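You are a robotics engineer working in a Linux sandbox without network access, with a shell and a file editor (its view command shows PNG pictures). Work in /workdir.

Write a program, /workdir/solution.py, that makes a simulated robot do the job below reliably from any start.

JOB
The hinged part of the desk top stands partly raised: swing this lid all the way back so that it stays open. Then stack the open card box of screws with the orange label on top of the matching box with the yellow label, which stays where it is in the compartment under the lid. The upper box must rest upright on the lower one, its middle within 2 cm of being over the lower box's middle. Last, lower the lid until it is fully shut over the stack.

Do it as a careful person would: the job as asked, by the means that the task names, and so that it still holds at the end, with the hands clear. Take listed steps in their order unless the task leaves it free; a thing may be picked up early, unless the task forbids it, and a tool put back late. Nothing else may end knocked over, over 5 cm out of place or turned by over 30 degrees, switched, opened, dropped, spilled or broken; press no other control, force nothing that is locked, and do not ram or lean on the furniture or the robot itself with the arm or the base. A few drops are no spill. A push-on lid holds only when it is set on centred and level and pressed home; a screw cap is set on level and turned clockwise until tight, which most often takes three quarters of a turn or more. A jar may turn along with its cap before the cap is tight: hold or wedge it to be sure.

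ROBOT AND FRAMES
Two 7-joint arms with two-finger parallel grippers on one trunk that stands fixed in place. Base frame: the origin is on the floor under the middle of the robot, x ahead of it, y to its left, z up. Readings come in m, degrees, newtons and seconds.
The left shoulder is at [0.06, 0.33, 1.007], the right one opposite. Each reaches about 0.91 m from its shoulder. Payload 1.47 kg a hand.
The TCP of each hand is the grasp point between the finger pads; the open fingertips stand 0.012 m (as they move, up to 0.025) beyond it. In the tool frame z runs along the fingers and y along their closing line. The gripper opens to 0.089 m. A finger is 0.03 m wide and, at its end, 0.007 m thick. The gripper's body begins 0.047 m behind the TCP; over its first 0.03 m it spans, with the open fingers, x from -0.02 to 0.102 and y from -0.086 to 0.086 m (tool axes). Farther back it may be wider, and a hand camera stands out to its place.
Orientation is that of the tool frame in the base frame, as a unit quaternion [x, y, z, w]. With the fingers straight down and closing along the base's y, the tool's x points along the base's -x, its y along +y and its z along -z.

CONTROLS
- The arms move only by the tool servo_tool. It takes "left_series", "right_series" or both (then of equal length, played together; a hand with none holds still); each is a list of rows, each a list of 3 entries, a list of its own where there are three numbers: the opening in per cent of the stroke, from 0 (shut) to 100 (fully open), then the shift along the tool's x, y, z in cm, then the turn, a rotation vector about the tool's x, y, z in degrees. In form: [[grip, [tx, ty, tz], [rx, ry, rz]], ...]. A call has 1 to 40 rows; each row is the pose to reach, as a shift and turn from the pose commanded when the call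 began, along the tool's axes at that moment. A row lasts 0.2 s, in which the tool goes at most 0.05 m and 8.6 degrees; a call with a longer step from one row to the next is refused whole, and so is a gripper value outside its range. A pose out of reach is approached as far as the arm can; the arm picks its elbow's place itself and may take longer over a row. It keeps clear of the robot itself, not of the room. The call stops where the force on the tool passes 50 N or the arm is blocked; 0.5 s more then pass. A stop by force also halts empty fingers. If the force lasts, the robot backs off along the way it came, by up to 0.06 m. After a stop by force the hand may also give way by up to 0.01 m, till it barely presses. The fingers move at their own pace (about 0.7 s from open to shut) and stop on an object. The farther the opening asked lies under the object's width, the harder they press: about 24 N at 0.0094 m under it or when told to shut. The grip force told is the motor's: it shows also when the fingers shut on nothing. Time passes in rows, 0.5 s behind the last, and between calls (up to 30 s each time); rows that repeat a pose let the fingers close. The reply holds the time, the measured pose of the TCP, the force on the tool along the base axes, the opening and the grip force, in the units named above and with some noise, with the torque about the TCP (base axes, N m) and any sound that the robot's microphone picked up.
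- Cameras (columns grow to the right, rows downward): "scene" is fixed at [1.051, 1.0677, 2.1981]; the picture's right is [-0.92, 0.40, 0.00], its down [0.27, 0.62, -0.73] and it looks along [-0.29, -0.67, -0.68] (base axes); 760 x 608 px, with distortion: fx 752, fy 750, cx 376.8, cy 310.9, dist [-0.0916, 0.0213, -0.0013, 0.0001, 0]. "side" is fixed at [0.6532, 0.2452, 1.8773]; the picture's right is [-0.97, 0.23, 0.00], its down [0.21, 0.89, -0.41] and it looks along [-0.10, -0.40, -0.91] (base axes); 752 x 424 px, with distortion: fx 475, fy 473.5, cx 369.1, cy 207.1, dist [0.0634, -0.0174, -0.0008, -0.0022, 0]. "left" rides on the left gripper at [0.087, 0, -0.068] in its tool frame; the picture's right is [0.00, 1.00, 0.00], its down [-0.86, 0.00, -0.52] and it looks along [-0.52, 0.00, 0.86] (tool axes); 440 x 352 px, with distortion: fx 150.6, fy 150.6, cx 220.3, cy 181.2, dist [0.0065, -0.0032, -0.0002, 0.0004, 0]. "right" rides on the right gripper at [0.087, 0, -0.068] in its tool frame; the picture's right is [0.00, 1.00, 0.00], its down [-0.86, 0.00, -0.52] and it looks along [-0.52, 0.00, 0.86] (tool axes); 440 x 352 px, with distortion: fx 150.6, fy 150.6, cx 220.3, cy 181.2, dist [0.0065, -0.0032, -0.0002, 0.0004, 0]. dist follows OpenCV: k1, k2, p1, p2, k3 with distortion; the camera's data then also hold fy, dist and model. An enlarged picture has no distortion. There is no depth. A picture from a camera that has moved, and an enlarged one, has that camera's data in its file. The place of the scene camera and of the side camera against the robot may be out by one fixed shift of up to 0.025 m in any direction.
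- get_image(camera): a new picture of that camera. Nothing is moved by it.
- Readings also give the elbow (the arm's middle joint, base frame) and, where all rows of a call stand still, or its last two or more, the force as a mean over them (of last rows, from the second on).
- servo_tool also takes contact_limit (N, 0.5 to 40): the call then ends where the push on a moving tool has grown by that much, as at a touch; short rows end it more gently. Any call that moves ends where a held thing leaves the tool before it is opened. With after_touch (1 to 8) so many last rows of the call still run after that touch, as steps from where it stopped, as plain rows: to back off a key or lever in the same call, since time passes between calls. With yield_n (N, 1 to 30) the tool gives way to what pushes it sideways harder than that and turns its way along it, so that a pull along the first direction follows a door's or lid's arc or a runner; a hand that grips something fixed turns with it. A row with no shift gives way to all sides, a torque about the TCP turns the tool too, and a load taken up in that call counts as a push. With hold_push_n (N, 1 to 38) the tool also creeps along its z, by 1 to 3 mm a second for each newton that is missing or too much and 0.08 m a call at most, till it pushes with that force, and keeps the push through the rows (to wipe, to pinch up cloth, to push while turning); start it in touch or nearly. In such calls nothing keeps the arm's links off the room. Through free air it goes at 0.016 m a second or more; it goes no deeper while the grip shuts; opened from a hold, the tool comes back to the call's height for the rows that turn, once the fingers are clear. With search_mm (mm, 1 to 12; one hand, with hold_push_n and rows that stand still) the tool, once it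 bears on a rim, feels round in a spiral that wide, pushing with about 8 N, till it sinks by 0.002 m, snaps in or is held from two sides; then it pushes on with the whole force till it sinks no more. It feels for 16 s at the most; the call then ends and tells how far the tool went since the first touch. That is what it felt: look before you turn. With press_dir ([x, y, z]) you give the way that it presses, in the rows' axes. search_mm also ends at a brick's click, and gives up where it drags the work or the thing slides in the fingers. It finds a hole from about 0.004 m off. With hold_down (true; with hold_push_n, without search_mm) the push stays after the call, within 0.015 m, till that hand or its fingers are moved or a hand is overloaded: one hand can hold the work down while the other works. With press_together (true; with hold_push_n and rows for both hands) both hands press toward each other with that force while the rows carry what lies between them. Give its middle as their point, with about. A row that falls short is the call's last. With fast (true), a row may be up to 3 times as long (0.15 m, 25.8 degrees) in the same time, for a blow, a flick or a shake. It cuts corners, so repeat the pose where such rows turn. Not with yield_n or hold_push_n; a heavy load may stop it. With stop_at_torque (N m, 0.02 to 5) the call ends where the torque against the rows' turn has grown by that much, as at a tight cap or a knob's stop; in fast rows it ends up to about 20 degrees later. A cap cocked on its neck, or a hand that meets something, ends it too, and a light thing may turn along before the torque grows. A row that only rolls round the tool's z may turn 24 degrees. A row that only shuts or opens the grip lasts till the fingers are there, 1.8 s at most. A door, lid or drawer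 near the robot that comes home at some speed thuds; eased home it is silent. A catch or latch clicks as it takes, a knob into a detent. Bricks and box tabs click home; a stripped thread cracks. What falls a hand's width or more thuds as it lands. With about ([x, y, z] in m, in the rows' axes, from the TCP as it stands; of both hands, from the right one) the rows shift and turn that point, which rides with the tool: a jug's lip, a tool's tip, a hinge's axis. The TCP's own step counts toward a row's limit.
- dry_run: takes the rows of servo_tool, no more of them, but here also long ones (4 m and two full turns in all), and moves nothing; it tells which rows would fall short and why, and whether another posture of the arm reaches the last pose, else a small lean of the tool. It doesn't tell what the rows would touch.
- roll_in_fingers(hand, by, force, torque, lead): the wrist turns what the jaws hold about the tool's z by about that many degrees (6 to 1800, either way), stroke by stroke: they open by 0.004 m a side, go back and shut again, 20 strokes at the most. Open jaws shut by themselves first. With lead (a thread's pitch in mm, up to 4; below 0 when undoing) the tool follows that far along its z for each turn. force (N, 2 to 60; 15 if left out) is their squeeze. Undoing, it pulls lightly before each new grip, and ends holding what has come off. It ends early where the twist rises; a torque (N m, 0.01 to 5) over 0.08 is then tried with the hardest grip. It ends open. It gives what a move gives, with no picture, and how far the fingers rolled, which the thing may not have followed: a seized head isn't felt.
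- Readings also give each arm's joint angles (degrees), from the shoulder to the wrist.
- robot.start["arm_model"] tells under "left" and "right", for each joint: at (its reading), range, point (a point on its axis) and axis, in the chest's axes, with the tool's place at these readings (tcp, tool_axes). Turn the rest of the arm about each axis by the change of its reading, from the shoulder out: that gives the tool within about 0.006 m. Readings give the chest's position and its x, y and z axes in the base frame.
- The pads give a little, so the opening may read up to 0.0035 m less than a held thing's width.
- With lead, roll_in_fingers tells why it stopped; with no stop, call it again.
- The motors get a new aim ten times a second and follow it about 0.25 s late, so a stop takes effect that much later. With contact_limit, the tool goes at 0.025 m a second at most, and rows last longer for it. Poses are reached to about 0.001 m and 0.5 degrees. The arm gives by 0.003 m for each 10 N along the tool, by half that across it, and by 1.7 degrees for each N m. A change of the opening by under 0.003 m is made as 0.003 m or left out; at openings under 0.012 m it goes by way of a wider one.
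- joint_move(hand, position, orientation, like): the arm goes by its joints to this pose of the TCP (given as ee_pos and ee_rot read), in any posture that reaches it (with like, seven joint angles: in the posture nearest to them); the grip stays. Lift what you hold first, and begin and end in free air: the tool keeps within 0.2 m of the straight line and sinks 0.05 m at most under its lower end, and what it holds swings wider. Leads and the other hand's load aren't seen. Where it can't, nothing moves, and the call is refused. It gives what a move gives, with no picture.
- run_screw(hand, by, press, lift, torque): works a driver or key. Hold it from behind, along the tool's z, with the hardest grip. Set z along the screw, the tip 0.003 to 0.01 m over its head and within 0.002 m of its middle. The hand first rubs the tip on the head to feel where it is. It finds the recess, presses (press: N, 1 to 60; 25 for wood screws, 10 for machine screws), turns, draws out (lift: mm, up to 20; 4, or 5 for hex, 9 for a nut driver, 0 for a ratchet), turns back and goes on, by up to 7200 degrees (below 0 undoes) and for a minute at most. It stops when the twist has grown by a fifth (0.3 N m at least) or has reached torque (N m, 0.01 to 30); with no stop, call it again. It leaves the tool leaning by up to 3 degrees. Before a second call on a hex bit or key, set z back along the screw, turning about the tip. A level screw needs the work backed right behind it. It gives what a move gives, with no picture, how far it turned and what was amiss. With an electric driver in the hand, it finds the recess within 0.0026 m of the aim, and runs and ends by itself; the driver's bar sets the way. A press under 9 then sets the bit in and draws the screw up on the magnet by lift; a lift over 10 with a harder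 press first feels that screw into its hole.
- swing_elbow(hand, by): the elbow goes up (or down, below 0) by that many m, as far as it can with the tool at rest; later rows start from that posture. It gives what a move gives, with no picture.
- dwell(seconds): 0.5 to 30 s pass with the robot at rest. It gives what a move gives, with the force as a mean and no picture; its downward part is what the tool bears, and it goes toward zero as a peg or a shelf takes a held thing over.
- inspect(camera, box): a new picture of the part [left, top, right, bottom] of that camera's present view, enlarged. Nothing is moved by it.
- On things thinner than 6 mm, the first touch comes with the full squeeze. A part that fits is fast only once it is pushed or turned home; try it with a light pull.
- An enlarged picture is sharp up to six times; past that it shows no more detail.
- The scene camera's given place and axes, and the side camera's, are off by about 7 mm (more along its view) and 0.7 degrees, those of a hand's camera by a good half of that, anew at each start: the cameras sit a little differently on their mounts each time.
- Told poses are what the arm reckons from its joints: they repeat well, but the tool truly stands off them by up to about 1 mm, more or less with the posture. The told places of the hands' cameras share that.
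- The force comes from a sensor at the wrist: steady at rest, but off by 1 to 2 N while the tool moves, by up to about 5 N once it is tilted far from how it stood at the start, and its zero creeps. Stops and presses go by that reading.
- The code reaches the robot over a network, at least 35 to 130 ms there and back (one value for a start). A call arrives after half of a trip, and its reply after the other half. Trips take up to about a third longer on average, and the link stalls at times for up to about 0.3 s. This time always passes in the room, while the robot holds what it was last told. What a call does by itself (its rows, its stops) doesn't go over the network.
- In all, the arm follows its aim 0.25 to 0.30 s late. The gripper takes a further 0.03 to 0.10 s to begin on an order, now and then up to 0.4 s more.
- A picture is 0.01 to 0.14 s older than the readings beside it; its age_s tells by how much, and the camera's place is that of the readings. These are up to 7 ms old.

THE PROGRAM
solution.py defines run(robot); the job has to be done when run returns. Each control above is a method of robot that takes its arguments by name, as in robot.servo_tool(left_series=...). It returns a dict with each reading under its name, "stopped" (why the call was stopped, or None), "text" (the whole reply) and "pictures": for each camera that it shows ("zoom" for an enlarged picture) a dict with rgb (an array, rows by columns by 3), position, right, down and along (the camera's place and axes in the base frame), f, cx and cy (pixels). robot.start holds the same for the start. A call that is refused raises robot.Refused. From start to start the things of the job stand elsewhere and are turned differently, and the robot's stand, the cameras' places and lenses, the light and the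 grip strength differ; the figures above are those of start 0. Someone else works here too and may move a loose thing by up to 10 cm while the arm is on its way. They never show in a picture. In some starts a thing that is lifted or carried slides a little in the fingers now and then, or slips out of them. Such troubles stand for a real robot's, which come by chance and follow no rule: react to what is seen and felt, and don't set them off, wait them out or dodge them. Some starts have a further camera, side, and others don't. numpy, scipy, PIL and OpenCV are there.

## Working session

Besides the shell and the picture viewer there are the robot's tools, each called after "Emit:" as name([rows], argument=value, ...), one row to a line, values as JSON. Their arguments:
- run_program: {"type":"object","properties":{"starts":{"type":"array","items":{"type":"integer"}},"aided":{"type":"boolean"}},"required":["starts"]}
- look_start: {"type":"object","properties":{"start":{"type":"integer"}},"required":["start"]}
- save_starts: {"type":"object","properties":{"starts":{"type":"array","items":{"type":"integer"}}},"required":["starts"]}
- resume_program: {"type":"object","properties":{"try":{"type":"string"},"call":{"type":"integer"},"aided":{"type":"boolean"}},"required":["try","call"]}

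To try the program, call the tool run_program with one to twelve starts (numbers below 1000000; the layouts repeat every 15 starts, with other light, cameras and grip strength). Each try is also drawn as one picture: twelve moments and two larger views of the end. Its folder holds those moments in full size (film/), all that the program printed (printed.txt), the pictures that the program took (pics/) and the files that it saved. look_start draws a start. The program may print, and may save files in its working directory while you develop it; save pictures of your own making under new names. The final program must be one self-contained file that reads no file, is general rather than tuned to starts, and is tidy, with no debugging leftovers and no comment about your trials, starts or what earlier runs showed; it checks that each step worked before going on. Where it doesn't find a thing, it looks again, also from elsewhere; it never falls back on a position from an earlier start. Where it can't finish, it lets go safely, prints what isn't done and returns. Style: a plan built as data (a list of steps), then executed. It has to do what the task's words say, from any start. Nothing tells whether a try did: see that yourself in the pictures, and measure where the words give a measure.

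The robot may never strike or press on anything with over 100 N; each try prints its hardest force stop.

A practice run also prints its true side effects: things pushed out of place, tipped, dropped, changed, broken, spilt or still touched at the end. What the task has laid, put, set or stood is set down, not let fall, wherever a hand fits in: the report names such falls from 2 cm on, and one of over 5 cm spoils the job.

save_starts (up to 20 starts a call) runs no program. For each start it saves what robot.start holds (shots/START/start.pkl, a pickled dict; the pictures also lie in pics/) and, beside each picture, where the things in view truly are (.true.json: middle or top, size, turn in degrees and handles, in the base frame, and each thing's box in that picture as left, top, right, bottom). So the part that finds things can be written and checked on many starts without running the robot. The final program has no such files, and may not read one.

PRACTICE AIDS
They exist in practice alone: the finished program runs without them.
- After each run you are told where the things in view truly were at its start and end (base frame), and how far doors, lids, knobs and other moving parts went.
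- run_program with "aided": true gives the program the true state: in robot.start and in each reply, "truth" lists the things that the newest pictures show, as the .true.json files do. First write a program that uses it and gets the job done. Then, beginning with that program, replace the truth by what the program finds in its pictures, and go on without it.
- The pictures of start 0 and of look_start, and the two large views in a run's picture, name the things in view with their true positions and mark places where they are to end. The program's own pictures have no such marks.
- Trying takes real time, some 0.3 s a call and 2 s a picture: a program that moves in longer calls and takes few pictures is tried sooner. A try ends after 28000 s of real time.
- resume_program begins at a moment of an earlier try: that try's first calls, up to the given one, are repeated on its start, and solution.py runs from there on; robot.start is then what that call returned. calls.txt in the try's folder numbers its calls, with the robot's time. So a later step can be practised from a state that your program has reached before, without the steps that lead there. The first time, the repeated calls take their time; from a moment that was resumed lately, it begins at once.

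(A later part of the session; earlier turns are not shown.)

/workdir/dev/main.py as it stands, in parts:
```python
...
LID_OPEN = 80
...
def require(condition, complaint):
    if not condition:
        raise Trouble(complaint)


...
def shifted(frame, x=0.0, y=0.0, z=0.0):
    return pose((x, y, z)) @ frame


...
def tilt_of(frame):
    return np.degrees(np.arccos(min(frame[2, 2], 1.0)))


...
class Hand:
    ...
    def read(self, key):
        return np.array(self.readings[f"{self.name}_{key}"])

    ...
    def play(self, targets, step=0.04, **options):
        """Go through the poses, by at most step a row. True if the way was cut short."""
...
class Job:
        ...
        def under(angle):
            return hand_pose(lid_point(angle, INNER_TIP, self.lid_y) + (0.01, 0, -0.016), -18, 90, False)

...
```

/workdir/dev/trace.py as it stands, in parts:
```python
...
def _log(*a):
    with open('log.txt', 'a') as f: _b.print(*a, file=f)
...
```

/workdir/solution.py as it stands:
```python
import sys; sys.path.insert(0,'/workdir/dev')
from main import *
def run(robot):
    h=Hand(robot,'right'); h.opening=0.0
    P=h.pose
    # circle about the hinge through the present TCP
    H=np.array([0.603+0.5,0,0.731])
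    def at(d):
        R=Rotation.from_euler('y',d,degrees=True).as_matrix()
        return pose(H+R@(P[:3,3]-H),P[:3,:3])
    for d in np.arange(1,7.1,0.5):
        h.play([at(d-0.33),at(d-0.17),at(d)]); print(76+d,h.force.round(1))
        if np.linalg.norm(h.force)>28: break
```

```bash
cd /workdir && wc -l dev/main.py && sed -n 1,460p dev/main.py
```

```text
880 dev/main.py
"""Swing the desk's lid open, stack the box from the bench on the box inside, shut the lid.

Lengths are metres, angles degrees, poses 4x4 matrices. Once the desk is found, everything is
in the desk frame: origin on the floor under the middle of the compartment's front edge, x
toward the hinge, y to the left, z up. A box's frame is at the middle of its bottom, x along it.
"""
import itertools
from collections import Counter, namedtuple

import cv2
import numpy as np
from numpy.linalg import inv, norm
from scipy.spatial.transform import Rotation

# The desk. The lid's profile is given as (distance from the hinge, height over it) when shut.
HINGE = np.array([0.5, 0.0, 0.731])
HEEL, KNEE, TIP, INNER_TIP, INNER_KNEE, INNER_HEEL = PROFILE = np.array(
    [(0, 0.018), (0.515, 0.018), (0.551, -0.136), (0.537, -0.139), (0.504, 0.003), (0, 0.003)])
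LID_HALF_WIDTH = 0.3
LID_OPEN = 80
BENCH_TOP, FLOOR_TOP = 0.75, 0.60
CARCASS_EDGES = [
    [(-0.007, -0.3, 0.635), (-0.007, 0.3, 0.635)],
    [(-0.002, 0.33, 0.749), (-0.002, 0.93, 0.749)],
    *[[(-0.015, y, 0.749), (0.24, y, 0.749)] for y in (-0.32, 0.3)],
    *[[(-0.017, y, 0.749), (-0.017, y, 0.45)] for y in (-0.319, 0.307)],
]
OBSTACLES = np.array([
    [(-0.02, 0.3, 0.0), (0.75, 0.32, 0.752)],       # left wall
    [(-0.02, -0.32, 0.0), (0.75, -0.3, 0.752)],     # right wall
    [(-0.015, -0.31, 0.58), (0.006, 0.31, 0.645)],  # front wall
    [(0.21, 0.272, 0.6), (0.5, 0.31, 0.72)],        # foot of the stay
    [(0.32, 0.272, 0.6), (0.5, 0.31, 0.8)],         # top of the stay
    [(0.44, -0.31, 0.5), (0.75, 0.31, 1.0)],        # back wall and open lid
    [(-0.1, -0.4, 0.85), (0.14, -0.15, 1.1)],       # the watching right hand
])

# The boxes.
BOX_HEIGHT = 0.045
RIM = np.array([0.0543, 0.034])
STACK_TOP = FLOOR_TOP + BOX_HEIGHT
CARRY_HEIGHT = BENCH_TOP + 0.04
STACK_TOLERANCE = 0.012

# The robot.
OPEN, LOOSE, HOLD = 0.0888, 0.082, 0.0665
SHUT_FINGERTIPS = np.array([(x, y, 0.024) for x in (-0.015, 0.015) for y in (-0.006, 0.006)])
TOOL_LENGTH, WRIST_OFFSET, WRIST_REACH = 0.247, 0.076, 0.649
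NATURAL_POSTURE = [0, -20, 0, 90, 0, 90, 0]
LID_POSTURE = [30, -35, 5, 130, -40, 65, -110]
GRASPS = [*itertools.product(range(10, 50, 5), (0, 0.015, 0.03)), (50, 0.034), (55, 0.038)]
TRIES = 4


class Trouble(Exception):
    """A step did not have the effect that it should have."""


def require(condition, complaint):
    if not condition:
        raise Trouble(complaint)


# ---------------------------------------------------------------- geometry

def unit(vector):
    return np.asarray(vector, float) / norm(vector)


def pose(position, rotation=np.eye(3)):
    frame = np.eye(4)
    frame[:3, :3], frame[:3, 3] = rotation, position
    return frame


def shifted(frame, x=0.0, y=0.0, z=0.0):
    return pose((x, y, z)) @ frame


def nudges(rows):
    """One pose for each row of a shift and a rotation vector."""
    rows = np.array(rows, float)
    frames = np.tile(np.eye(4), (len(rows), 1, 1))
    frames[:, :3, :3] = Rotation.from_rotvec(np.radians(rows[:, 3:])).as_matrix()
    frames[:, :3, 3] = rows[:, :3]
    return frames


def upright(x, y, z, heading=0.0):
    return nudges([(x, y, z, 0, 0, heading)])[0]


def heading_of(frame):
    return np.degrees(np.arctan2(frame[1, 0], frame[0, 0]))


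def tilt_of(frame):
    return np.degrees(np.arccos(min(frame[2, 2], 1.0)))


def turn_between(a, b):
    """The angle between the long sides of two boxes."""
    return abs((heading_of(a) - heading_of(b) + 90) % 180 - 90)


def gap(a, b, axes=3):
    return norm(a[:axes, 3] - b[:axes, 3])


def hand_pose(position, heading, pitch, camera_ahead=True):
    """Fingers leaning by pitch from straight down toward the heading."""
    turn = Rotation.from_euler("ZYZ", [heading, 180 - pitch, 180 if camera_ahead else 0], degrees=True)
    return pose(position, turn.as_matrix())


def carried(frames, points):
    """Points given in a frame (or in each of several), expressed in the frame's parent."""
    moved = np.reshape(points, (-1, 3)) @ np.swapaxes(frames[..., :3, :3], -1, -2) + frames[..., None, :3, 3]
    return moved.reshape(frames.shape[:-2] + np.shape(points))


def lattice(*axes):
    return np.stack(np.meshgrid(*axes, indexing="ij"), -1).reshape(-1, len(axes)).astype(float)


def spread(half, step):
    count = round(half / step)
    return np.arange(-count, count + 1) * step


def pieces(lines, length):
    """The lines cut into segments of about this length."""
    segments = []
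    for a, b in np.array(lines, float):
        cuts = np.linspace(a, b, max(1, round(norm(b - a) / length)) + 1)
        segments += zip(cuts, cuts[1:])
    return np.array(segments)


def climb(score, start, steps):
    """Pattern search for the row of parameters that scores best."""
    best = np.array(start, float)
    moves = lattice(*[(0, -step, step) if step else (0,) for step in steps])
    for _ in range(3):
        for _ in range(8):
            values = score(best + moves)
            best = best + moves[values.argmax()]
            if values.argmax() == 0:
                break
        moves /= 2
    return best, values.max()


def lid_point(angle, spot, y=0.0):
    c, s = np.cos(np.radians(angle)), np.sin(np.radians(angle))
    return HINGE + (spot[1] * s - spot[0] * c, y, spot[1] * c + spot[0] * s)


# ---------------------------------------------------------------- seeing

class View:
    """A hand camera's picture, with the camera's place in the working frame."""

    def __init__(self, picture, from_base, tool, mount_error):
        self.tool = tool
        self.origin = carried(from_base, picture["position"]) + tool[:3, :3] @ mount_error
        self.axes = np.array([picture[key] for key in ("right", "down", "along")]) @ from_base[:3, :3].T
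        self.focal = np.array([picture["f"], picture.get("fy", picture["f"])])
        self.centre = np.array([picture["cx"], picture["cy"]])
        self.dist = picture.get("dist")
        self.tone = np.log(picture["rgb"].astype(np.float32) + 16)
        self.size = np.array(self.tone.shape[1::-1])
        gripper_row = self.project(carried(tool, (0.022, 0, -0.047)))[1]
        self.clear_size = np.minimum(self.size - 1, (np.inf, gripper_row))
        self.blurred = {}

    def project(self, points):
        local = (np.asarray(points) - self.origin) @ self.axes.T
        depth = np.maximum(local[..., 2], 1e-3)
        x, y = np.clip(local[..., 0] / depth, -2, 2), np.clip(local[..., 1] / depth, -2, 2)
        if self.dist is not None:
            k1, k2, p1, p2, k3 = self.dist
            r = x * x + y * y
            gain = 1 + r * (k1 + r * (k2 + r * k3))
            x, y = (x * gain + 2 * p1 * x * y + p2 * (r + 2 * x * x),
                    y * gain + 2 * p2 * x * y + p1 * (r + 2 * y * y))
        return np.stack([x, y], -1) * self.focal + self.centre

    def pixels_per_metre(self, point):
        return self.focal[0] / max((point - self.origin) @ self.axes[2], 0.03)

    def shows(self, pixels):
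        return ((pixels > 0) & (pixels < self.clear_size)).all(-1)

    def layers(self, blur):
        """Brightness, and the colours' slopes across columns and rows, after blurring."""
        if blur not in self.blurred:
            smooth = cv2.GaussianBlur(self.tone, (0, 0), blur)
            slopes = [cv2.Sobel(smooth, -1, 1 - k, k, scale=blur / 3) for k in (0, 1)]
            self.blurred[blur] = smooth[..., :2].mean(-1), slopes
        return self.blurred[blur]

    @staticmethod
    def sample(image, pixels):
        values = cv2.remap(image, pixels.reshape(len(pixels), -1, 2).astype(np.float32), None, cv2.INTER_LINEAR)
        return values.reshape(pixels.shape[:-1] + image.shape[2:])

    def edges(self, segments, blur):
        """Colour steps across and along each segment, and its visible length in pixels."""
        pixels = self.project(segments)
        start, line = pixels[..., 0, :], pixels[..., 1, :] - pixels[..., 0, :]
        length = norm(line, axis=-1) + 1e-6
        u, v = line[..., :1] / length[..., None], line[..., 1:] / length[..., None]
        du, dv = (sum(self.sample(slope, start + line * t) for t in (1 / 6, 1 / 2, 5 / 6)) / 3
                  for slope in self.layers(blur)[1])
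        return dv * u - du * v, du * u + dv * v, length * self.shows(pixels).all(-1)

    def warmth(self, points):
        """High on wood and card, near zero on steel."""
        tone = self.sample(self.tone, self.project(points))
        return tone[..., 0] - tone[..., 2]


def camera_error(views):
    """How far a hand camera is off its told place (tool axes), from where its open fingers show."""
    lines = []
    for side in (1, -1):
        inner, outer = side * OPEN / 2, side * (OPEN / 2 + 0.007)
        path = [(0.015, outer, 0), (0.015, outer, 0.012), (0.015, inner, 0.012),
                (-0.015, inner, 0.012), (-0.015, inner, -0.023)][::side]
        lines += zip(path, path[1:])
    outline = pieces(lines, 0.006)

    def score(errors, blur=1.0):
        steps = [view.edges(carried(view.tool, outline - errors[:, None, None]), blur)[0] for view in views]
        fingers = np.tanh(np.mean(steps, -1) / 0.8).mean(0).reshape(len(errors), 2, -1).mean(-1)
        return (fingers.min(1) + fingers.mean(1)) / 2

    errors = lattice(*[spread(0.012, 0.002)] * 3)
    error, match = climb(score, errors[score(errors, 2.0).argmax()], [0.001] * 3)
    require(match > 0.3, "the fingers do not stand out in the hand camera")
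    return error


def desk_outline(angle, eye):
    """The edges of desk and lid that the lid, at this angle, does not hide from the eye."""
    corners = np.array([lid_point(angle, corner) for corner in PROFILE])
    half = np.array([0, LID_HALF_WIDTH, 0])
    lines = [(corner - half, corner + half) for corner in corners[1:4]]
    lines += [(a + side, b + side) for a, b in zip(corners, corners[1:]) for side in (half, -half)]
    outline = np.vstack([pieces(CARCASS_EDGES, 0.05), pieces(lines, 0.04)])

    def cross(a, b):
        return a[..., 0] * b[..., 2] - a[..., 2] * b[..., 0] + 1e-12

    sight, start, face = (outline.mean(1) - eye)[:, None], corners[:-1] - eye, np.diff(corners, axis=0)
    far, across = cross(start, face) / cross(sight, face), cross(start, sight) / cross(sight, face)
    beside = np.abs(eye[1] + far * sight[..., 1]) > LID_HALF_WIDTH
    return outline[~((0 < far) & (far < 0.995) & (0 < across) & (across < 1) & ~beside).any(1)]


def desk_score(views, rows, blur):
    """How well the desk's edges show at each row of (x, y, heading, lid angle)."""
    frames = nudges(np.insert(rows[:, :3], [2, 2, 2], 0, axis=1))
    from_work = inv(frames[len(frames) // 2])
    total = np.zeros(len(rows))
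    for view, angle in itertools.product(views, np.unique(rows[:, 3])):
        chosen = rows[:, 3] == angle
        outline = desk_outline(angle, carried(from_work, view.origin))
        across, along, length = view.edges(carried(frames[chosen], outline), blur)
        crisp = np.tanh((norm(across, axis=-1) - norm(along, axis=-1)) / 0.3)
        total[chosen] += ((crisp - 0.15) * np.sqrt(np.minimum(length, 40) / 15)).sum(-1)
    return total / len(views)


def fit_desk(views, start):
    rough, _ = climb(lambda rows: desk_score(views, rows, 2.0), start, (0.012, 0.012, 2, 2))
    return climb(lambda rows: desk_score(views, rows, 1.0), rough, (0.004, 0.004, 1, 1))


def search_desk(views):
    guesses = []
    for x, y, heading in lattice(np.arange(0.37, 0.8, 0.14), np.arange(-0.45, 0.25, 0.18), spread(6, 6)):
        rows = lattice(x + spread(0.06, 0.02), y + spread(0.08, 0.02), [heading], range(18, 62, 4))
        values = desk_score(views, rows, 3.0)
        guesses += [(values[k], *rows[k]) for k in np.argsort(-values)[:2]]
    fits = [fit_desk(views, guess[1:]) for guess in sorted(guesses, reverse=True)[:6]]
    return max(fits, key=lambda fit: fit[1])


def lid_angle(view):
    rows = lattice([0], [0], [0], np.arange(-2, 85, 0.5))
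    values = desk_score([view], rows, 1.5)
    require(values.max() > 8, "the lid does not show clearly")
    return float(np.clip(rows[values.argmax(), 3], 0, LID_OPEN))


def rim_probes(width):
    """Points just inside, on and just outside a box's rim: (side, place, 3, xyz)."""
    probes = np.full((4, 10, 3, 3), BOX_HEIGHT)
    for side, (axis, sign) in zip(probes, itertools.product((0, 1), (1, -1))):
        side[..., axis] = sign * (RIM[axis] + np.array([-width, 0, width]))
        side[..., 1 - axis] = np.linspace(-0.85, 0.85, 10)[:, None] * RIM[1 - axis]
    return probes


def rim_score(view, boxes, width):
    """For each box pose, how much the rim shows as a thin light line."""
    scale = view.pixels_per_metre(carried(boxes[0], (0, 0, BOX_HEIGHT)))
    pixels = view.project(carried(boxes, rim_probes(max(width, 1.3 / scale))))
    light = view.layers(max(0.5, round(width * scale / 1.5) / 2))[0]
    inner, on, outer = np.moveaxis(view.sample(light, pixels), -1, 0)
    ridge = on - (inner + outer) / 2 + np.minimum(on - np.maximum(inner, outer), 0) / 2
    return (np.tanh(ridge / 0.15) * view.shows(pixels).all(-1)).mean((-2, -1))


def best_pose(score, guess, ranges):
    """The pose within these ranges of shift and turn from the guess that score(poses, width) likes best."""
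    steps = np.array([0.003] * 3 + [4] * 3) * (np.array(ranges) > 0)
    rows = lattice(*[spread(half, step) if step else [0] for half, step in zip(ranges, steps)])
    rough = np.concatenate([score(guess @ nudges(part), 0.005) for part in np.array_split(rows, len(rows) // 1000 + 1)])
    fits = [climb(lambda near: score(guess @ nudges(near), 0.0022), start, steps / 2)
            for start in rows[np.argsort(-rough)[:8]]]
    row, value = max(fits, key=lambda fit: fit[1])
    return guess @ nudges([row])[0], value


def fit_box(view, guess):
    """The upright box near the guess, and how clearly its rim shows."""
    return best_pose(lambda boxes, width: rim_score(view, boxes, width), guess, (0.033, 0.033, 0, 0, 0, 88))


def track(parts, ranges, first_view, first_box, view, guess):
    """Where a box is now, by matching the look of these parts of it with an earlier picture."""
    parts = [part[first_view.shows(first_view.project(carried(first_box, part)))] for part in parts]
    require(all(len(part) for part in parts), "the box is out of the picture")

    def texture(source, about, boxes, points, width):
        scale = source.pixels_per_metre(carried(about, (0, 0, BOX_HEIGHT / 2)))
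        blur = max(0.6, round(0.3 * width * scale, 1))
        detail = source.layers(blur)[0] - source.layers(3 * blur)[0]
        values = np.tanh(source.sample(detail, source.project(carried(boxes, points))) / 0.1)
        return values / (norm(values, axis=1, keepdims=True) + 1e-6)

    def score(boxes, width):
        return np.mean([texture(view, guess, boxes, part, width)
                        @ texture(first_view, first_box, first_box[None], part, width)[0] for part in parts], 0)

    return best_pose(score, guess, ranges)


def track_between_jaws(first_view, first_box, view, guess):
    """Follow the screws and the rim of a box that can only slide and tip between the jaws."""
    screws = lattice(spread(0.045, 0.003), spread(0.027, 0.003), [0.008])
    rim = rim_probes(0.003)[:, :, :2].reshape(-1, 3)
    return track([screws, rim], (0.024, 0.003, 0.021, 0, 24, 0), first_view, first_box, view, guess)


def track_foot(first_view, box, view):
    """Follow the near half of a box's foot, which still shows when another box is on top."""
    foot = lattice(*[spread(half + 0.01, 0.002) for half in RIM], [0])
    near_half = foot[foot @ carried(inv(box), view.origin) > 0]
    return track([near_half], (0.03, 0.03, 0, 0, 0, 0), first_view, box, view, box)


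def holds_screws(view, box):
    """Card walls, and steel inside."""
    card = np.median(view.warmth(carried(box, rim_probes(0.002)[:, :, 0])))
    opening = lattice(*[np.linspace(-half, half, 30) for half in RIM - 0.003], [BOX_HEIGHT])
    steel = (view.warmth(carried(box, opening)) < card / 2).mean()
    return card > 0.38 and 0.02 < steel < 0.6


def likely_boxes(view, area, level):
    """Rim-like rectangles round grey patches in the area, the likeliest first."""
    xs, ys = (np.arange(low, high, 0.002) for low, high in area)
    grid = lattice(xs, ys, [level + BOX_HEIGHT]).reshape(len(xs), len(ys), 3)
    warmth, shown = view.warmth(grid), view.shows(view.project(grid))
    grey = np.clip(2.2 - 3 * warmth / max(np.percentile(warmth, 70), 0.3), 0, 1)
    patch = (cv2.GaussianBlur(grey, (0, 0), 6) - cv2.GaussianBlur(grey, (0, 0), 20)) * shown
    peaks = (patch == cv2.dilate(patch, np.ones((21, 21)))) & (patch > 0.12)
    fits = [fit_box(view, upright(x, y, level)) for x, y, _ in grid[peaks]]
    return [box for box, _ in sorted(fits, key=lambda fit: -fit[1])]


# ---------------------------------------------------------------- moving

class Hand:
    """One arm with its gripper and camera. Poses are in the working frame."""

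    def __init__(self, robot, name):
        self.robot, self.name = robot, name
        self.readings = robot.start
        self.frame = np.eye(4)
        self.mount_error = np.zeros(3)
        self.opening = OPEN
        chest = pose(robot.start["chest position"], np.transpose(robot.start["chest axes"]))
        self.shoulder = carried(chest, robot.start["arm_model"][name]["point"][1])

    def read(self, key):
        return np.array(self.readings[f"{self.name}_{key}"])

    @property
    def pose(self):
        return inv(self.frame) @ pose(self.read("ee_pos"), Rotation.from_quat(self.read("ee_rot")).as_matrix())

    @property
    def force(self):
        return self.read("wrist_force") @ self.frame[:3, :3]

    def view(self, picture):
        return View(picture, inv(self.frame), self.pose, self.mount_error)

    def look(self):
        return self.view(self.robot.get_image(camera=self.name)["pictures"][self.name])

    def zoom(self, view, box, radius=0.085):
        """An enlarged picture of the box's surroundings in the present view."""
        middle = carried(box, (0, 0, BOX_HEIGHT))
        half = view.size / 2 * np.clip(2 * radius * view.pixels_per_metre(middle) / view.size[1], 1 / 6, 1)
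        centre = np.clip(view.project(middle), half, view.size - half)
        window = [int(edge) for edge in (*(centre - half), *(centre + half))]
        return self.view(self.robot.inspect(camera=self.name, box=window)["pictures"]["zoom"])

    def play(self, targets, step=0.04, **options):
        """Go through the poses, by at most step a row. True if the way was cut short."""
        path = [self.pose]
        for target in targets:
            start = path[-1]
            turn = Rotation.from_matrix(start[:3, :3].T @ target[:3, :3]).as_rotvec()
            count = max(1, int(np.ceil(max(gap(start, target) / step, np.degrees(norm(turn)) / min(7, 250 * step)))))
            path += [pose(start[:3, 3] + t * (target - start)[:3, 3],
                          start[:3, :3] @ Rotation.from_rotvec(t * turn).as_matrix())
                     for t in np.linspace(0, 1, count + 1)[1:]]
        for first in range(1, len(path), 40):
            rows = [[min(100.0, 100 * self.opening / OPEN), (100 * row[:3, 3]).tolist(),
                     np.degrees(Rotation.from_matrix(row[:3, :3]).as_rotvec()).tolist()]
                    for row in inv(self.pose) @ path[first:first + 40]]
            self.readings = self.robot.servo_tool(**{f"{self.name}_series": rows}, **options)
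            if self.readings["stopped"]:
                return True
        return False

    def move(self, target, step=0.04, tolerance=0.008):
        """Go straight through free air, and make sure of arriving."""
        stopped = self.play([target, target], step)
        require(not stopped, self.readings["stopped"])
        if gap(self.pose, target) > 0.002:
            self.readings = self.robot.dwell(seconds=0.5)
            self.touch(target, 10)
        require(gap(self.pose, target) < tolerance, f"the {self.name} hand did not get where it should")

    def touch(self, target, limit, step=0.005):
        """Go slowly until the hand meets something. True if it did."""
        return self.play([target], step, contact_limit=limit)

    def swing(self, target, posture):
        """Go by the joints, through wide free air, into a posture like the given one."""
        goal = self.frame @ target
        self.readings = self.robot.joint_move(
```

```bash
cd /workdir && sed -n 460,920p dev/main.py; cat dev/mk.sh; cat dev/trace.py
```

```text
        self.readings = self.robot.joint_move(
            hand=self.name, position=goal[:3, 3].tolist(),
            orientation=Rotation.from_matrix(goal[:3, :3]).as_quat().tolist(), like=posture)
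        self.move(target)

    def set_opening(self, opening):
        self.opening = opening
        self.play([self.pose] * 4)

    def holds_box(self):
        return self.opening == HOLD and HOLD + 0.002 < self.read("gripper_width") < LOOSE - 0.004


# ---------------------------------------------------------------- choosing grasps

def block(*spans, step=0.012):
    return lattice(*[np.linspace(a, b, 1 + int(np.ceil((b - a) / step))) for a, b in spans])


def gripper_points():
    """Points that outline the gripper at its loose opening, with its camera (tool frame)."""
    pad = LOOSE / 2
    finger = np.vstack([block((-0.016, 0.016), (pad, pad + 0.008), (-0.027, 0.014)),
                        block((-0.008, 0.008), (pad + 0.016, pad + 0.016), (-0.027, 0.003)),
                        block((-0.013, 0.013), (pad + 0.035, pad + 0.035), (-0.055, -0.027)),
                        block((-0.007, 0.007), (0.084, 0.084), (-0.075, -0.055))])
    body = [block((-x, x), (-0.06, 0.06), (z, z), step=0.03)
            for x, z in ((0.02, -0.047), (0.028, -0.08), (0.038, -0.14))]
    plug = block((-0.054, -0.054), (-0.021, 0.021), (-0.122, -0.081), step=0.021)
    camera = block((0.072, 0.108), (-0.02, 0.02), (-0.098, -0.06), step=0.02)
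    return np.vstack([finger, finger * (1, -1, 1), *body, plug, camera])


GRIPPER = gripper_points()
BOX_WALLS = block((-0.056, 0.056), (-0.036, 0.036), (0.01, BOX_HEIGHT), step=0.04)


def clearance(points, solids):
    """Each point's distance from the nearest of the solids, negative inside."""
    outside = np.abs(points[:, None] - solids.mean(1)) - (solids[:, 1] - solids[:, 0]) / 2
    return (norm(np.maximum(outside, 0), axis=2) + np.minimum(outside.max(2), 0)).min(1)


def rate_hand(tool, shoulder, other_box=None):
    """High where the pose is well in reach and leaves room round gripper and wrist."""
    axis = tool[:3, 2]
    flange = tool[:3, 3] - TOOL_LENGTH * axis
    inward = unit(np.cross(axis, np.cross(shoulder - flange, axis)))
    wrist, aside = flange + WRIST_OFFSET * inward, 0.07 * np.cross(axis, inward)
    reach = WRIST_REACH - norm(shoulder - wrist)
    points = carried(tool, GRIPPER)
    room = clearance(points, OBSTACLES).min()
    if other_box is not None:
        solid = np.array([[(*-RIM, 0), (*RIM, BOX_HEIGHT)]])
        room = min(room, clearance(carried(inv(other_box), points), solid).min())
    joints = np.array([flange + 0.1 * axis, flange + 0.05 * axis, flange, wrist + aside, wrist - aside])
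    wrist_room = clearance(joints, OBSTACLES).min() - 0.045
    return 2 * min(room / 0.02, 1) + 2 * min(wrist_room / 0.025, 1) + 1.5 * min(reach / 0.025, 1) + min(reach, 0) * 300


def grasp_pose(tilt, back):
    """The tool in the box's frame: jaws on the long sides, leaning by tilt, this far back from the middle."""
    height = 0.01 + 0.018 * np.cos(np.radians(tilt)) + 0.015 * np.sin(np.radians(tilt))
    return hand_pose((-back, 0, height), 0, tilt)


def choose_seat(lower, grasp, shoulder, failed):
    """The best pose for the upper box. Turned against the lower one, it rests on all four walls."""
    def rate(seat):
        room = clearance(carried(seat, BOX_WALLS), OBSTACLES).min()
        tried = sum(gap(seat, bad) < 0.01 and turn_between(seat, bad) < 20 for bad in failed)
        return (rate_hand(seat @ grasp, shoulder) + min(room / 0.02, 1) + min(turn_between(seat, lower) / 30, 1)
                - abs(heading_of(seat) + 20) / 300 - 2 * tried)

    seats = [upright(*lower[:2, 3], STACK_TOP, heading) for heading in range(-100, 100, 5)]
    return max(((rate(seat), seat) for seat in seats), key=lambda option: option[0])


def choose_grasp(upper, lower, shoulder, failed_grasps, failed_seats):
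    """The grasp that suits both picking and placing, with the end of the box that faces ahead."""
    ends = [box for box in (upper, upper @ upright(0, 0, 0, 180)) if abs(heading_of(box)) < 110]
    options = []
    for tilt, back in GRASPS:
        grasp = grasp_pose(tilt, back)
        placing = choose_seat(lower, grasp, shoulder, failed_seats)[0] - 15 * back - abs(tilt - 15) / 100
        for box in ends:
            tried = sum(gap(box @ grasp, bad, 2) < 0.01 for bad in failed_grasps)
            picking = rate_hand(box @ grasp, shoulder, lower) - abs(heading_of(box)) / 300 - 2 * tried
            options.append((placing + picking, box, grasp))
    return max(options, key=lambda option: option[0])[1:]


# ---------------------------------------------------------------- the job

Lookout = namedtuple("Lookout", "pose area level")
BENCH, INSIDE = ((-0.02, 0.4), (0.31, 0.85)), ((0.0, 0.45), (-0.3, 0.3))
OVER_BENCH = [hand_pose((0.05, 0.44, 0.98), 0, 25), hand_pose((0.1, 0.55, 0.93), 10, 30)]
OVER_INSIDE = [hand_pose((0.06, 0.18, 0.9), -25, 25), hand_pose((0.06, 0.08, 0.88), -45, 45)]
WATCH_POSE = hand_pose((0.08, -0.19, 0.89), 50, 50)
LEFT_REST = hand_pose((0, 0.6, 1.05), 0, 25)


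class Job:
    """The steps of the job. Each checks its own effect and raises Trouble if that is missing."""

    def __init__(self, robot):
        self.left, self.right = Hand(robot, "left"), Hand(robot, "right")
        self.lid_y = self.angle = None
        self.lower = self.upper = self.seat = self.bench_spot = self.grasp = None
        self.as_found = self.as_gripped = None
        self.failed_grasps, self.failed_seats = [], []
        self.desk_looks = itertools.cycle([(0, 0), (-0.1, 0.06), (0.08, 0.1)])

    @property
    def shoulder(self):
        return carried(inv(self.left.frame), self.left.shoulder)

    # The desk and its lid

    def find_desk(self):
        y, z = next(self.desk_looks)
        hands = {self.left: [self.left.look()], self.right: [self.right.look()]}
        self.left.swing(hand_pose((0.42, 0.36 - y, 1.22 + z), 0, 20), NATURAL_POSTURE)
        self.right.move(hand_pose((0.33, -0.18 + y, 1.19 + z), -18, 45, False))
        for hand, views in hands.items():
            views.append(hand.look())
            error = camera_error(views)
            hand.mount_error = hand.mount_error + error
            for view in views:
                view.origin += view.tool[:3, :3] @ error
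        views = hands[self.left] + hands[self.right]
        found, match = search_desk(views)
        require(match > 15, "the desk does not show clearly")
        desk = upright(found[0], found[1], 0, found[2])
        in_front_of_shoulder = np.interp(found[0], (0.45, 0.6), (-0.18, -0.3))
        self.lid_y = float(np.clip(carried(inv(desk), (found[0], in_front_of_shoulder, 0))[1], -0.2, 0.2))
        self.right.move(desk @ self.lid_lookout())
        found, _ = fit_desk(views + [self.right.look()] * 2, found)
        self.left.frame = self.right.frame = upright(found[0], found[1], 0, found[2])
        self.angle = found[3]

    def lid_lookout(self):
        return hand_pose((-0.12, self.lid_y, 1.17), -18, 45, False)

    def leave_lid(self):
        """Back the right hand off along its fingers, and see how the lid stands."""
        self.right.play([self.right.pose @ pose((0, 0, -0.07))], 0.015)
        self.right.move(self.lid_lookout(), 0.03, tolerance=0.05)
        self.angle = lid_angle(self.right.look())

    def open_lid(self):
        """Slide the shut fingers under the front strip and lift it along its arc to the stop."""
        def under(angle):
            return hand_pose(lid_point(angle, INNER_TIP, self.lid_y) + (0.01, 0, -0.016), -18, 90, False)

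        hand, start = self.right, self.angle
        hand.opening = 0.0
        hand.move(shifted(under(start), x=-0.105, z=0.03), 0.025, tolerance=0.04)
        way_in = [shifted(under(start), x=x, z=-0.02) for x in (-0.06, 0)]
        require(not hand.play(way_in, 0.005, contact_limit=8), "the fingers did not get under the lid")
        swing = [under(angle) for angle in np.arange(start - 1, LID_OPEN - 4, 1.5)]
        require(not hand.play(swing), "the lid stuck on its way")
        to_the_stop = np.arange(max(start - 1, LID_OPEN - 4), LID_OPEN + 4.5, 0.25)
        hand.play([under(angle) for angle in to_the_stop], contact_limit=18)
        hand.play([shifted(hand.pose, x=-0.012, z=-0.015), shifted(hand.pose, x=-0.08, z=-0.03)])
        hand.move(hand_pose((-0.05, self.lid_y, 1.1), -18, 60, False))
        self.angle = lid_angle(hand.look())
        require(self.angle > LID_OPEN - 2.5, f"the lid stands at {self.angle:.0f} degrees")

    def on_strip(self, angle, height, heading, pitch, clear=0.0):
        """The shut fingertips on the outside of the front strip, this far from its lower edge."""
        up = unit(KNEE - TIP)
        out = np.array([up[1], -up[0]])
        spot = lid_point(angle, TIP + height * up + clear * out, self.lid_y)
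        tips = carried(hand_pose((0, 0, 0), heading, pitch, False), SHUT_FINGERTIPS)
        leading = tips[np.argmin(tips @ (lid_point(angle, out) - HINGE))]
        return hand_pose(spot - leading, heading, pitch, False)

    def guide_lid(self, finger, angles, speeds):
        """Press the fingertips toward the hinge and lead the lid down through these angles."""
        hand = self.right
        hand.move(shifted(finger(angles[0], 0.018), x=-0.06), 0.03)
        require(not hand.touch(finger(angles[0], 0.018), 8), "the hand met the lid too early")
        unloaded = hand.force
        hand.touch(finger(angles[0], 0), 6)
        for start, end, speed in zip(angles, angles[1:], speeds):
            offset = (hand.pose - finger(start, 0))[:3, 3]
            inward = unit((HINGE - carried(finger((start + end) / 2, 0), (0, 0, 0.024))) * (1, 0, 1))
            arc = np.linspace(start, end, int((start - end) / speed) + 2)[1:]
            stopped = hand.play([shifted(finger(angle, 0), *offset) for angle in arc],
                                hold_push_n=float(np.clip(8 - unloaded @ inward, 2, 16)),
                                press_dir=(inward @ hand.pose[:3, :3]).tolist())
            require(not stopped and gap(hand.pose, finger(end, 0)) < 0.02, "the lid did not follow the fingers")

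    def draw_lid_forward(self):
        def finger(angle, clear):
            return self.on_strip(angle, 0.036, -18, np.interp(angle, (35, LID_OPEN), (55, 84)), clear)

        if self.angle < 42:
            return
        self.right.move(shifted(finger(self.angle, 0.018), x=-0.2), 0.04)
        angles = np.linspace(self.angle, 35, int((self.angle - 35) / 12) + 2)
        self.guide_lid(finger, angles, itertools.repeat(1.2))
        self.right.play([finger(35, 0.03)], 0.015)
        self.right.move(self.lid_lookout())
        self.angle = lid_angle(self.right.look())
        require(self.angle < 42, f"the lid stands at {self.angle:.0f} degrees")

    def ease_lid_shut(self):
        def finger(angle, clear):
            return self.on_strip(angle, 0.125, -25, np.interp(angle, (0, 35), (50, 35)), clear)

        def on_top(height):
            tool = hand_pose(lid_point(0, (0.475, KNEE[1] + height), self.lid_y), -25, 25, False)
            return tool @ pose((-0.015, 0, -0.024))

        require(self.angle < 42, "the lid is still wide open")
        hand = self.right
        stages = [(end, speed) for end, speed in ((23, 1.2), (12, 1.0), (3, 0.6), (-1.5, 0.25)) if end < self.angle - 1]
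        self.guide_lid(finger, [self.angle] + [end for end, _ in stages], [speed for _, speed in stages])
        hand.play([finger(0, 0.03), finger(8, 0.03)], 0.02)
        hand.move(on_top(0.05), 0.02)
        felt = hand.touch(on_top(0.012), 8) or hand.touch(on_top(-0.012), 8, 0.0015)
        proud = hand.pose[2, 3] - on_top(0)[2, 3]
        hand.play([shifted(hand.pose, z=0.05), shifted(hand.pose, x=-0.1, z=0.3)], 0.03)
        require(felt and proud < 0.006, "the lid does not feel shut")
        self.angle = lid_angle(hand.look())
        require(self.angle < 2.5, f"the lid stands at {self.angle:.0f} degrees")

    # The boxes

    def box_near(self, view, guess, least_clarity):
        """The box of screws, if the left camera shows one within 3 cm of the guess."""
        close = self.left.zoom(view, guess)
        box, clarity = fit_box(close, guess)
        return box if clarity > least_clarity and holds_screws(close, box) else None

    def search(self, lookouts):
        """The boxes of screws that show from one lookout after the other."""
        self.clear_boxes()
        for lookout in lookouts:
            self.left.move(lookout.pose, tolerance=0.1)
            view = self.left.look()
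            for guess in likely_boxes(view, lookout.area, lookout.level)[:3]:
                box = self.box_near(view, guess, 0.66)
                if box is not None:
                    yield box

    def take_watch(self):
        self.right.swing(WATCH_POSE, NATURAL_POSTURE)

    def watch_lower_box(self):
        return self.right.zoom(self.right.look(), self.lower, 0.1)

    def lower_box_in_place(self, least_match):
        """By the right camera. The more the box is hidden and shaded, the less of a match is to be had."""
        box, match = track_foot(self.as_found, self.lower, self.watch_lower_box())
        return match > least_match and gap(box, self.lower) < 0.007

    def find_lower_box(self):
        """Once known, it is the box nearest to where it stood, unless the other box now hides it."""
        known = self.lower is not None
        if known and self.lower_box_in_place(0.8):
            return
        boxes = self.search(Lookout(at, INSIDE, FLOOR_TOP) for at in OVER_INSIDE)
        box = min(boxes, key=lambda box: gap(box, self.lower), default=None) if known else next(boxes, None)
        if box is None:
            require(known and self.lower_box_in_place(0.3), "no box of screws shows in the compartment")
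        else:
            self.lower = box
            self.as_found = self.watch_lower_box()

    def find_upper_box(self):
        lookouts = [Lookout(at, BENCH, BENCH_TOP) for at in OVER_BENCH]
        lookouts += [Lookout(at, INSIDE, level) for at in OVER_INSIDE for level in (STACK_TOP, FLOOR_TOP)]
        self.upper = next((box for box in self.search(lookouts) if gap(box, self.lower) > 0.04), None)
        require(self.upper is not None, "the box to be stacked does not show upright anywhere")

    def held_box(self):
        """Where the box is now, as it may have slid in the fingers."""
        hand = self.left
        require(hand.holds_box(), "the box is not in the fingers")
        box, match = track_between_jaws(*self.as_gripped, hand.look(), hand.pose @ inv(self.grasp))
        if match > 0.35:
            self.grasp = inv(box) @ hand.pose
        return hand.pose @ inv(self.grasp)

    def pick_up(self):
        hand = self.left
        self.upper, self.grasp = choose_grasp(self.upper, self.lower, self.shoulder,
                                              self.failed_grasps, self.failed_seats)
        hover = shifted(self.upper @ self.grasp, z=0.065)
        hand.move(shifted(hover, z=max(0.0, CARRY_HEIGHT + 0.08 - hover[2, 3])))
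        hand.move(hover, 0.02)
        from_above = hand.look()
        box = self.box_near(from_above, self.upper, 0.35)
        require(box is not None and gap(box, self.upper) < 0.015 and turn_between(box, self.upper) < 10,
                "the box is no longer where it stood")
        self.upper = box
        hand.move(shifted(box @ self.grasp, z=0.055), 0.02)
        if hand.touch(box @ self.grasp, 6):
            self.failed_grasps.append(box @ self.grasp)
            raise Trouble("the fingers met something on their way down")
        between, match = track_between_jaws(from_above, box, hand.look(), box)
        require(match > 0.3 and gap(between, box, 2) < 0.008, "the box does not stand between the fingers")
        if self.bench_spot is None or box[2, 3] > STACK_TOP + 0.01:
            self.bench_spot = box
        hand.set_opening(HOLD)
        require(hand.holds_box(), "the fingers did not close on the box")
        self.as_gripped = hand.look(), hand.pose @ inv(self.grasp)
        hand.move(shifted(hand.pose, z=0.02), 0.008)
        self.held_box()

    def carry_over(self, spot):
        hand = self.left
        hand.move(shifted(hand.pose, z=CARRY_HEIGHT - (hand.pose @ inv(self.grasp))[2, 3]), 0.015)
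        hand.move(shifted(spot, z=CARRY_HEIGHT - spot[2, 3]) @ self.grasp, 0.02)
        self.held_box()

    def carry(self):
        _, self.seat = choose_seat(self.lower, self.grasp, self.shoulder, self.failed_seats)
        self.carry_over(self.seat)
        require(self.lower_box_in_place(0.55), "the lower box is no longer where it stood")

    def lower_onto(self, seat):
        """Bring the held box down until it is borne. Returns where it then is."""
        hand = self.left
        hand.move(shifted(seat, z=0.03) @ self.grasp, 0.015)
        self.held_box()
        felt = (hand.touch(shifted(seat, z=0.015) @ self.grasp, 3)
                or hand.touch(shifted(seat, z=-0.012) @ self.grasp, 3, 0.002))
        box = self.held_box()
        require(felt, "nothing bears the box")
        return box

    def let_go(self):
        self.left.set_opening(LOOSE)
        self.left.move(shifted(self.left.pose, z=0.15), 0.02, tolerance=0.05)
        self.left.opening = OPEN

    def set_on_stack(self):
        box = self.lower_onto(self.seat)
        seated = abs(box[2, 3] - STACK_TOP) < 0.008 and gap(box, self.seat, 2) < STACK_TOLERANCE
        if not (seated and self.lower_box_in_place(0.25)):
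            self.failed_seats.append(self.seat)
            raise Trouble("the box did not come down on the middle of the lower one")
        self.let_go()
        self.upper = self.seat

    def check_stack(self):
        box = self.box_near(self.left.look(), self.seat, 0.5)
        require(box is not None, "no level box shows on top of the lower one")
        self.upper = box
        require(gap(box, self.lower, 2) < STACK_TOLERANCE, "the upper box stands off the middle")

    def clear_boxes(self):
        """Put a held box back on the bench, and raise the left hand clear."""
        hand = self.left
        if hand.holds_box():
            self.carry_over(self.bench_spot)
            self.lower_onto(self.bench_spot)
            self.let_go()
        if hand.pose[2, 3] < 0.87:
            hand.opening = max(hand.opening, LOOSE)
            hand.move(shifted(hand.pose, z=0.9 - hand.pose[2, 3]), 0.02, tolerance=0.05)
        hand.opening = OPEN

    def clear_hands(self):
        self.clear_boxes()
        self.left.move(LEFT_REST, tolerance=0.05)
        self.right.swing(self.lid_lookout(), LID_POSTURE)


Step = namedtuple("Step", "goal action recovery resume_at")


def make_plan(job):
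    """Each step, what makes things safe if it fails, and the step to go on from after that."""
    return [
        Step("find the desk", job.find_desk, None, "find the desk"),
        Step("swing the lid back", job.open_lid, job.leave_lid, "swing the lid back"),
        Step("watch the compartment", job.take_watch, job.leave_lid, "watch the compartment"),
        Step("find the lower box", job.find_lower_box, job.clear_boxes, "find the lower box"),
        Step("find the upper box", job.find_upper_box, job.clear_boxes, "find the upper box"),
        Step("pick up the upper box", job.pick_up, job.clear_boxes, "find the upper box"),
        Step("carry it over the lower box", job.carry, job.clear_boxes, "find the lower box"),
        Step("set it on the lower box", job.set_on_stack, job.clear_boxes, "find the lower box"),
        Step("confirm the stack", job.check_stack, job.clear_boxes, "find the upper box"),
        Step("take the hands out of the lid's way", job.clear_hands, None, "take the hands out of the lid's way"),
        Step("draw the lid forward", job.draw_lid_forward, job.leave_lid, "draw the lid forward"),
        Step("ease the lid shut", job.ease_lid_shut, job.leave_lid, "draw the lid forward"),
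    ]


def attempt(robot, goal, action):
    try:
        action()
    except (Trouble, robot.Refused) as trouble:
        print(f"Could not {goal}: {trouble}.")
        return False
    return True


def run(robot):
    plan = make_plan(Job(robot))
    goals = [step.goal for step in plan]
    failures = Counter()
    index = 0
    while index < len(plan):
        step = plan[index]
        if attempt(robot, step.goal, step.action):
            index += 1
            continue
        if step.recovery:
            attempt(robot, "get clear", step.recovery)
        failures[step.goal] += 1
        if failures[step.goal] == TRIES:
            print("Not done: " + "; ".join(goals[index:]) + ".")
            return
        index = goals.index(step.resume_at)
    print("The boxes are stacked and the lid is shut.")
cd /workdir; cat dev/main.py dev/trace.py > solution.py; python -c "import solution"


# ======== dev trace
import builtins as _b, time as _t
def _log(*a):
    with open('log.txt', 'a') as f: _b.print(*a, file=f)
def _f(x):
    if isinstance(x, np.ndarray) and x.shape == (4, 4):
        return '<%.4f %.4f %.4f h%.1f t%.1f>' % (*x[:3, 3], heading_of(x), tilt_of(x))
    if isinstance(x, np.ndarray): return str(np.round(x, 3).tolist())
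    if isinstance(x, (tuple, list)): return '(' + ', '.join(map(_f, x)) + ')'
    if isinstance(x, (float, np.floating)): return '%.3f' % x
    return str(x) if not isinstance(x, (View, Hand, Job)) else '.'
def _wrap(owner, name, args=False):
    get = (lambda: owner[name]) if isinstance(owner, dict) else (lambda: getattr(owner, name))
    fn = get()
    def g(*a, **k):
        t = _t.process_time(); r = fn(*a, **k)
        _log('  *', name, _f(a) if args else '', '->', _f(r), '[%.1fs]' % (_t.process_time() - t)); return r
    if isinstance(owner, dict): owner[name] = g
    else: setattr(owner, name, g)
for _n in ('camera_error', 'search_desk', 'lid_angle', 'choose_grasp', 'track_between_jaws', 'track_foot'): _wrap(globals(), _n)
for _n in ('lower_onto',): _wrap(Job, _n)
def _box_near(self, view, guess, least):
    close = self.left.zoom(view, guess)
    box, clarity = fit_box(close, guess)
    card = np.median(close.warmth(carried(box, rim_probes(0.002)[:, :, 0])))
    opening = lattice(*[np.linspace(-half, half, 30) for half in RIM - 0.003], [BOX_HEIGHT])
    steel = (close.warmth(carried(box, opening)) < card / 2).mean()
    ok = clarity > least and holds_screws(close, box)
    _log('    fit', _f(guess), _f(box), [round(float(clarity), 2)] * 2, 'card %.2f steel %.2f' % (card, steel), ok)
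    return box if ok else None
Job.box_near = _box_near
_attempt = attempt
def attempt(robot, goal, action):
    _log('STEP', goal); ok = _attempt(robot, goal, action); j = action.__self__
    _log('  =>', ok, 'desk', _f(j.left.frame), 'angle', _f(j.angle), 'lower', _f(j.lower), 'upper', _f(j.upper), 'seat', _f(j.seat)); return ok
def print(*a):
    _b.print(*a); _log('PRINT', *a)
class _Proxy:
    def __init__(s, r): s.r = r; s.start = r.start; s.Refused = r.Refused; s.n = 0
    def __getattr__(s, name):
        fn = getattr(s.r, name)
        def g(**k):
            s.n += 1; rep = fn(**k)
            if name in ('get_image', 'inspect'): _log('  ', s.n, name, k)
            else:
                h = k.get('hand') or ('left' if 'left_series' in k else 'right' if 'right_series' in k else s.__dict__.get('h', 'left')); s.h = h
                extra = [l[:160] for l in rep['text'].split('\n') if not l.startswith(('left', 'right', 'chest', 'time', 'stop'))]
                _log('  ', s.n, name[:5], h[0], rep['time'], 'n%d' % len(k.get(h + '_series', [])), 'p', rep[h + '_ee_pos'], 'F', rep[h + '_wrist_force'], 'w', rep[h + '_gripper_width'], rep[h + '_gripper_force'],
                     'q', np.round(rep[h + '_joint angles']).astype(int).tolist(), (rep['stopped'] or '')[:110], *extra)
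            return rep
        return g
_run = run
def run(robot): _run(_Proxy(robot))
```

```bash
cd /workdir && python - <<'EOF'
p='dev/main.py'
s=open(p).read()
old=s[s.index("        swing = [under(angle) for angle in np.arange(start - 1, LID_OPEN - 4, 1.5)]"):s.index("        hand.play([shifted(hand.pose, x=-0.012, z=-0.015)")]
new='''        swing = np.linspace(start - 1, LID_OPEN - 1, int((LID_OPEN - start) / 1.5) + 2)
        require(not hand.play([under(angle) for angle in swing]), "the lid stuck on its way")
        to_the_stop = np.linspace(LID_OPEN - 0.8, LID_OPEN + 4.8, 40)
        hand.play([under(angle) for angle in to_the_stop], contact_limit=12)
'''
s=s.replace(old,new)
s=s.replace('''def tilt_of(frame):
    return np.degrees(np.arccos(min(frame[2, 2], 1.0)))


''','')
open(p,'w').write(s)
t=open('dev/trace.py').read()
if 'def tilt_of' not in t:
    t=t.replace("def _log(*a):","def tilt_of(frame):\n    return np.degrees(np.arccos(min(frame[2, 2], 1.0)))\ndef _log(*a):",1)
    open('dev/trace.py','w').write(t)
EOF
diff dev/main.py dev/final_v2.py; sh dev/mk.sh; ls runs | tail -5; cat dev/summ.py
```

```text
96a97,100
> def tilt_of(frame):
>     return np.degrees(np.arccos(min(frame[2, 2], 1.0)))
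> 
> 
616,619c620,623
<         swing = np.linspace(start - 1, LID_OPEN - 1, int((LID_OPEN - start) / 1.5) + 2)
<         require(not hand.play([under(angle) for angle in swing]), "the lid stuck on its way")
<         to_the_stop = np.linspace(LID_OPEN - 0.8, LID_OPEN + 4.8, 40)
<         hand.play([under(angle) for angle in to_the_stop], contact_limit=12)
---
>         swing = [under(angle) for angle in np.arange(start - 1, LID_OPEN - 4, 1.5)]
>         require(not hand.play(swing), "the lid stuck on its way")
>         to_the_stop = np.arange(max(start - 1, LID_OPEN - 4), LID_OPEN + 4.5, 0.25)
>         hand.play([under(angle) for angle in to_the_stop], contact_limit=18)
016_start2020
016_start2021
017_start2020
018_start2020
019_start2020
import sys,re,glob,ast,collections
import numpy as np
msgs=collections.Counter()
for d in sorted(sum((glob.glob(a) for a in sys.argv[1:]),[])):
    L=open(d+'/log.txt').read().split('\n'); step=None; F={}; qs=[]; out=[]
    for l in L:
        if l.startswith('STEP'): step=l[5:]
        m=re.match(r'\s+\d+ (\w+) (\w) [\d.]+ n\d+ p (\[.*?\]) F (\[.*?\]) w ([\d.]+) ([-\d.]+) q (\[.*?\]) ?(.*)',l)
        if m:
            f=np.linalg.norm(ast.literal_eval(m[4])); F[step]=max(F.get(step,0),f)
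            if m[8].strip(): msgs[(step,re.sub(r'[-\d.]+','#',m[8].strip())[:150])]+=1
            if step.startswith('carry') and m[2]=='l': grip=(m[5],m[6])
    g=lambda p:[x for l in L for x in re.findall(p,l)]
    fits=g(r'(\[[^\]]*\]) card ([\d.]+) steel ([\d.]+) (True|False)')
    print(d[5:],'cal',g(r'camera_error.*-> (\[.*?\])') and '', 'desk',g(r'search_desk.*, ([\d.]+)\)'),'lid',[round(float(x),1) for x in g(r'lid_angle  -> ([\d.]+)')],
      'rim',[sorted(ast.literal_eval(a))[1] if o=='True' else 'x' for a,_,_,o in fits],'jaw',[round(float(x),2) for x in g(r'track_between.*, ([\d.]+)\)')],
      'foot',[round(float(x),2) for x in g(r'track_foot.*, ([-\d.]+)\)')],'Fmax %.0f'%max(F.values()),grip, g(r'PRINT (Could.*)'))
for k,v in msgs.most_common(): print(v,k)
```

```bash
cd /workdir && diff dev/main.py dev/final_v2.py; cat dev/main.py dev/trace.py | cmp - solution.py && echo "solution = traced build"; ls runs | tail -3
```

```text
96a97,100
> def tilt_of(frame):
>     return np.degrees(np.arccos(min(frame[2, 2], 1.0)))
> 
> 
616,619c620,623
<         swing = np.linspace(start - 1, LID_OPEN - 1, int((LID_OPEN - start) / 1.5) + 2)
<         require(not hand.play([under(angle) for angle in swing]), "the lid stuck on its way")
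<         to_the_stop = np.linspace(LID_OPEN - 0.8, LID_OPEN + 4.8, 40)
<         hand.play([under(angle) for angle in to_the_stop], contact_limit=12)
---
>         swing = [under(angle) for angle in np.arange(start - 1, LID_OPEN - 4, 1.5)]
>         require(not hand.play(swing), "the lid stuck on its way")
>         to_the_stop = np.arange(max(start - 1, LID_OPEN - 4), LID_OPEN + 4.5, 0.25)
>         hand.play([under(angle) for angle in to_the_stop], contact_limit=18)
solution = traced build
017_start2020
018_start2020
019_start2020
```

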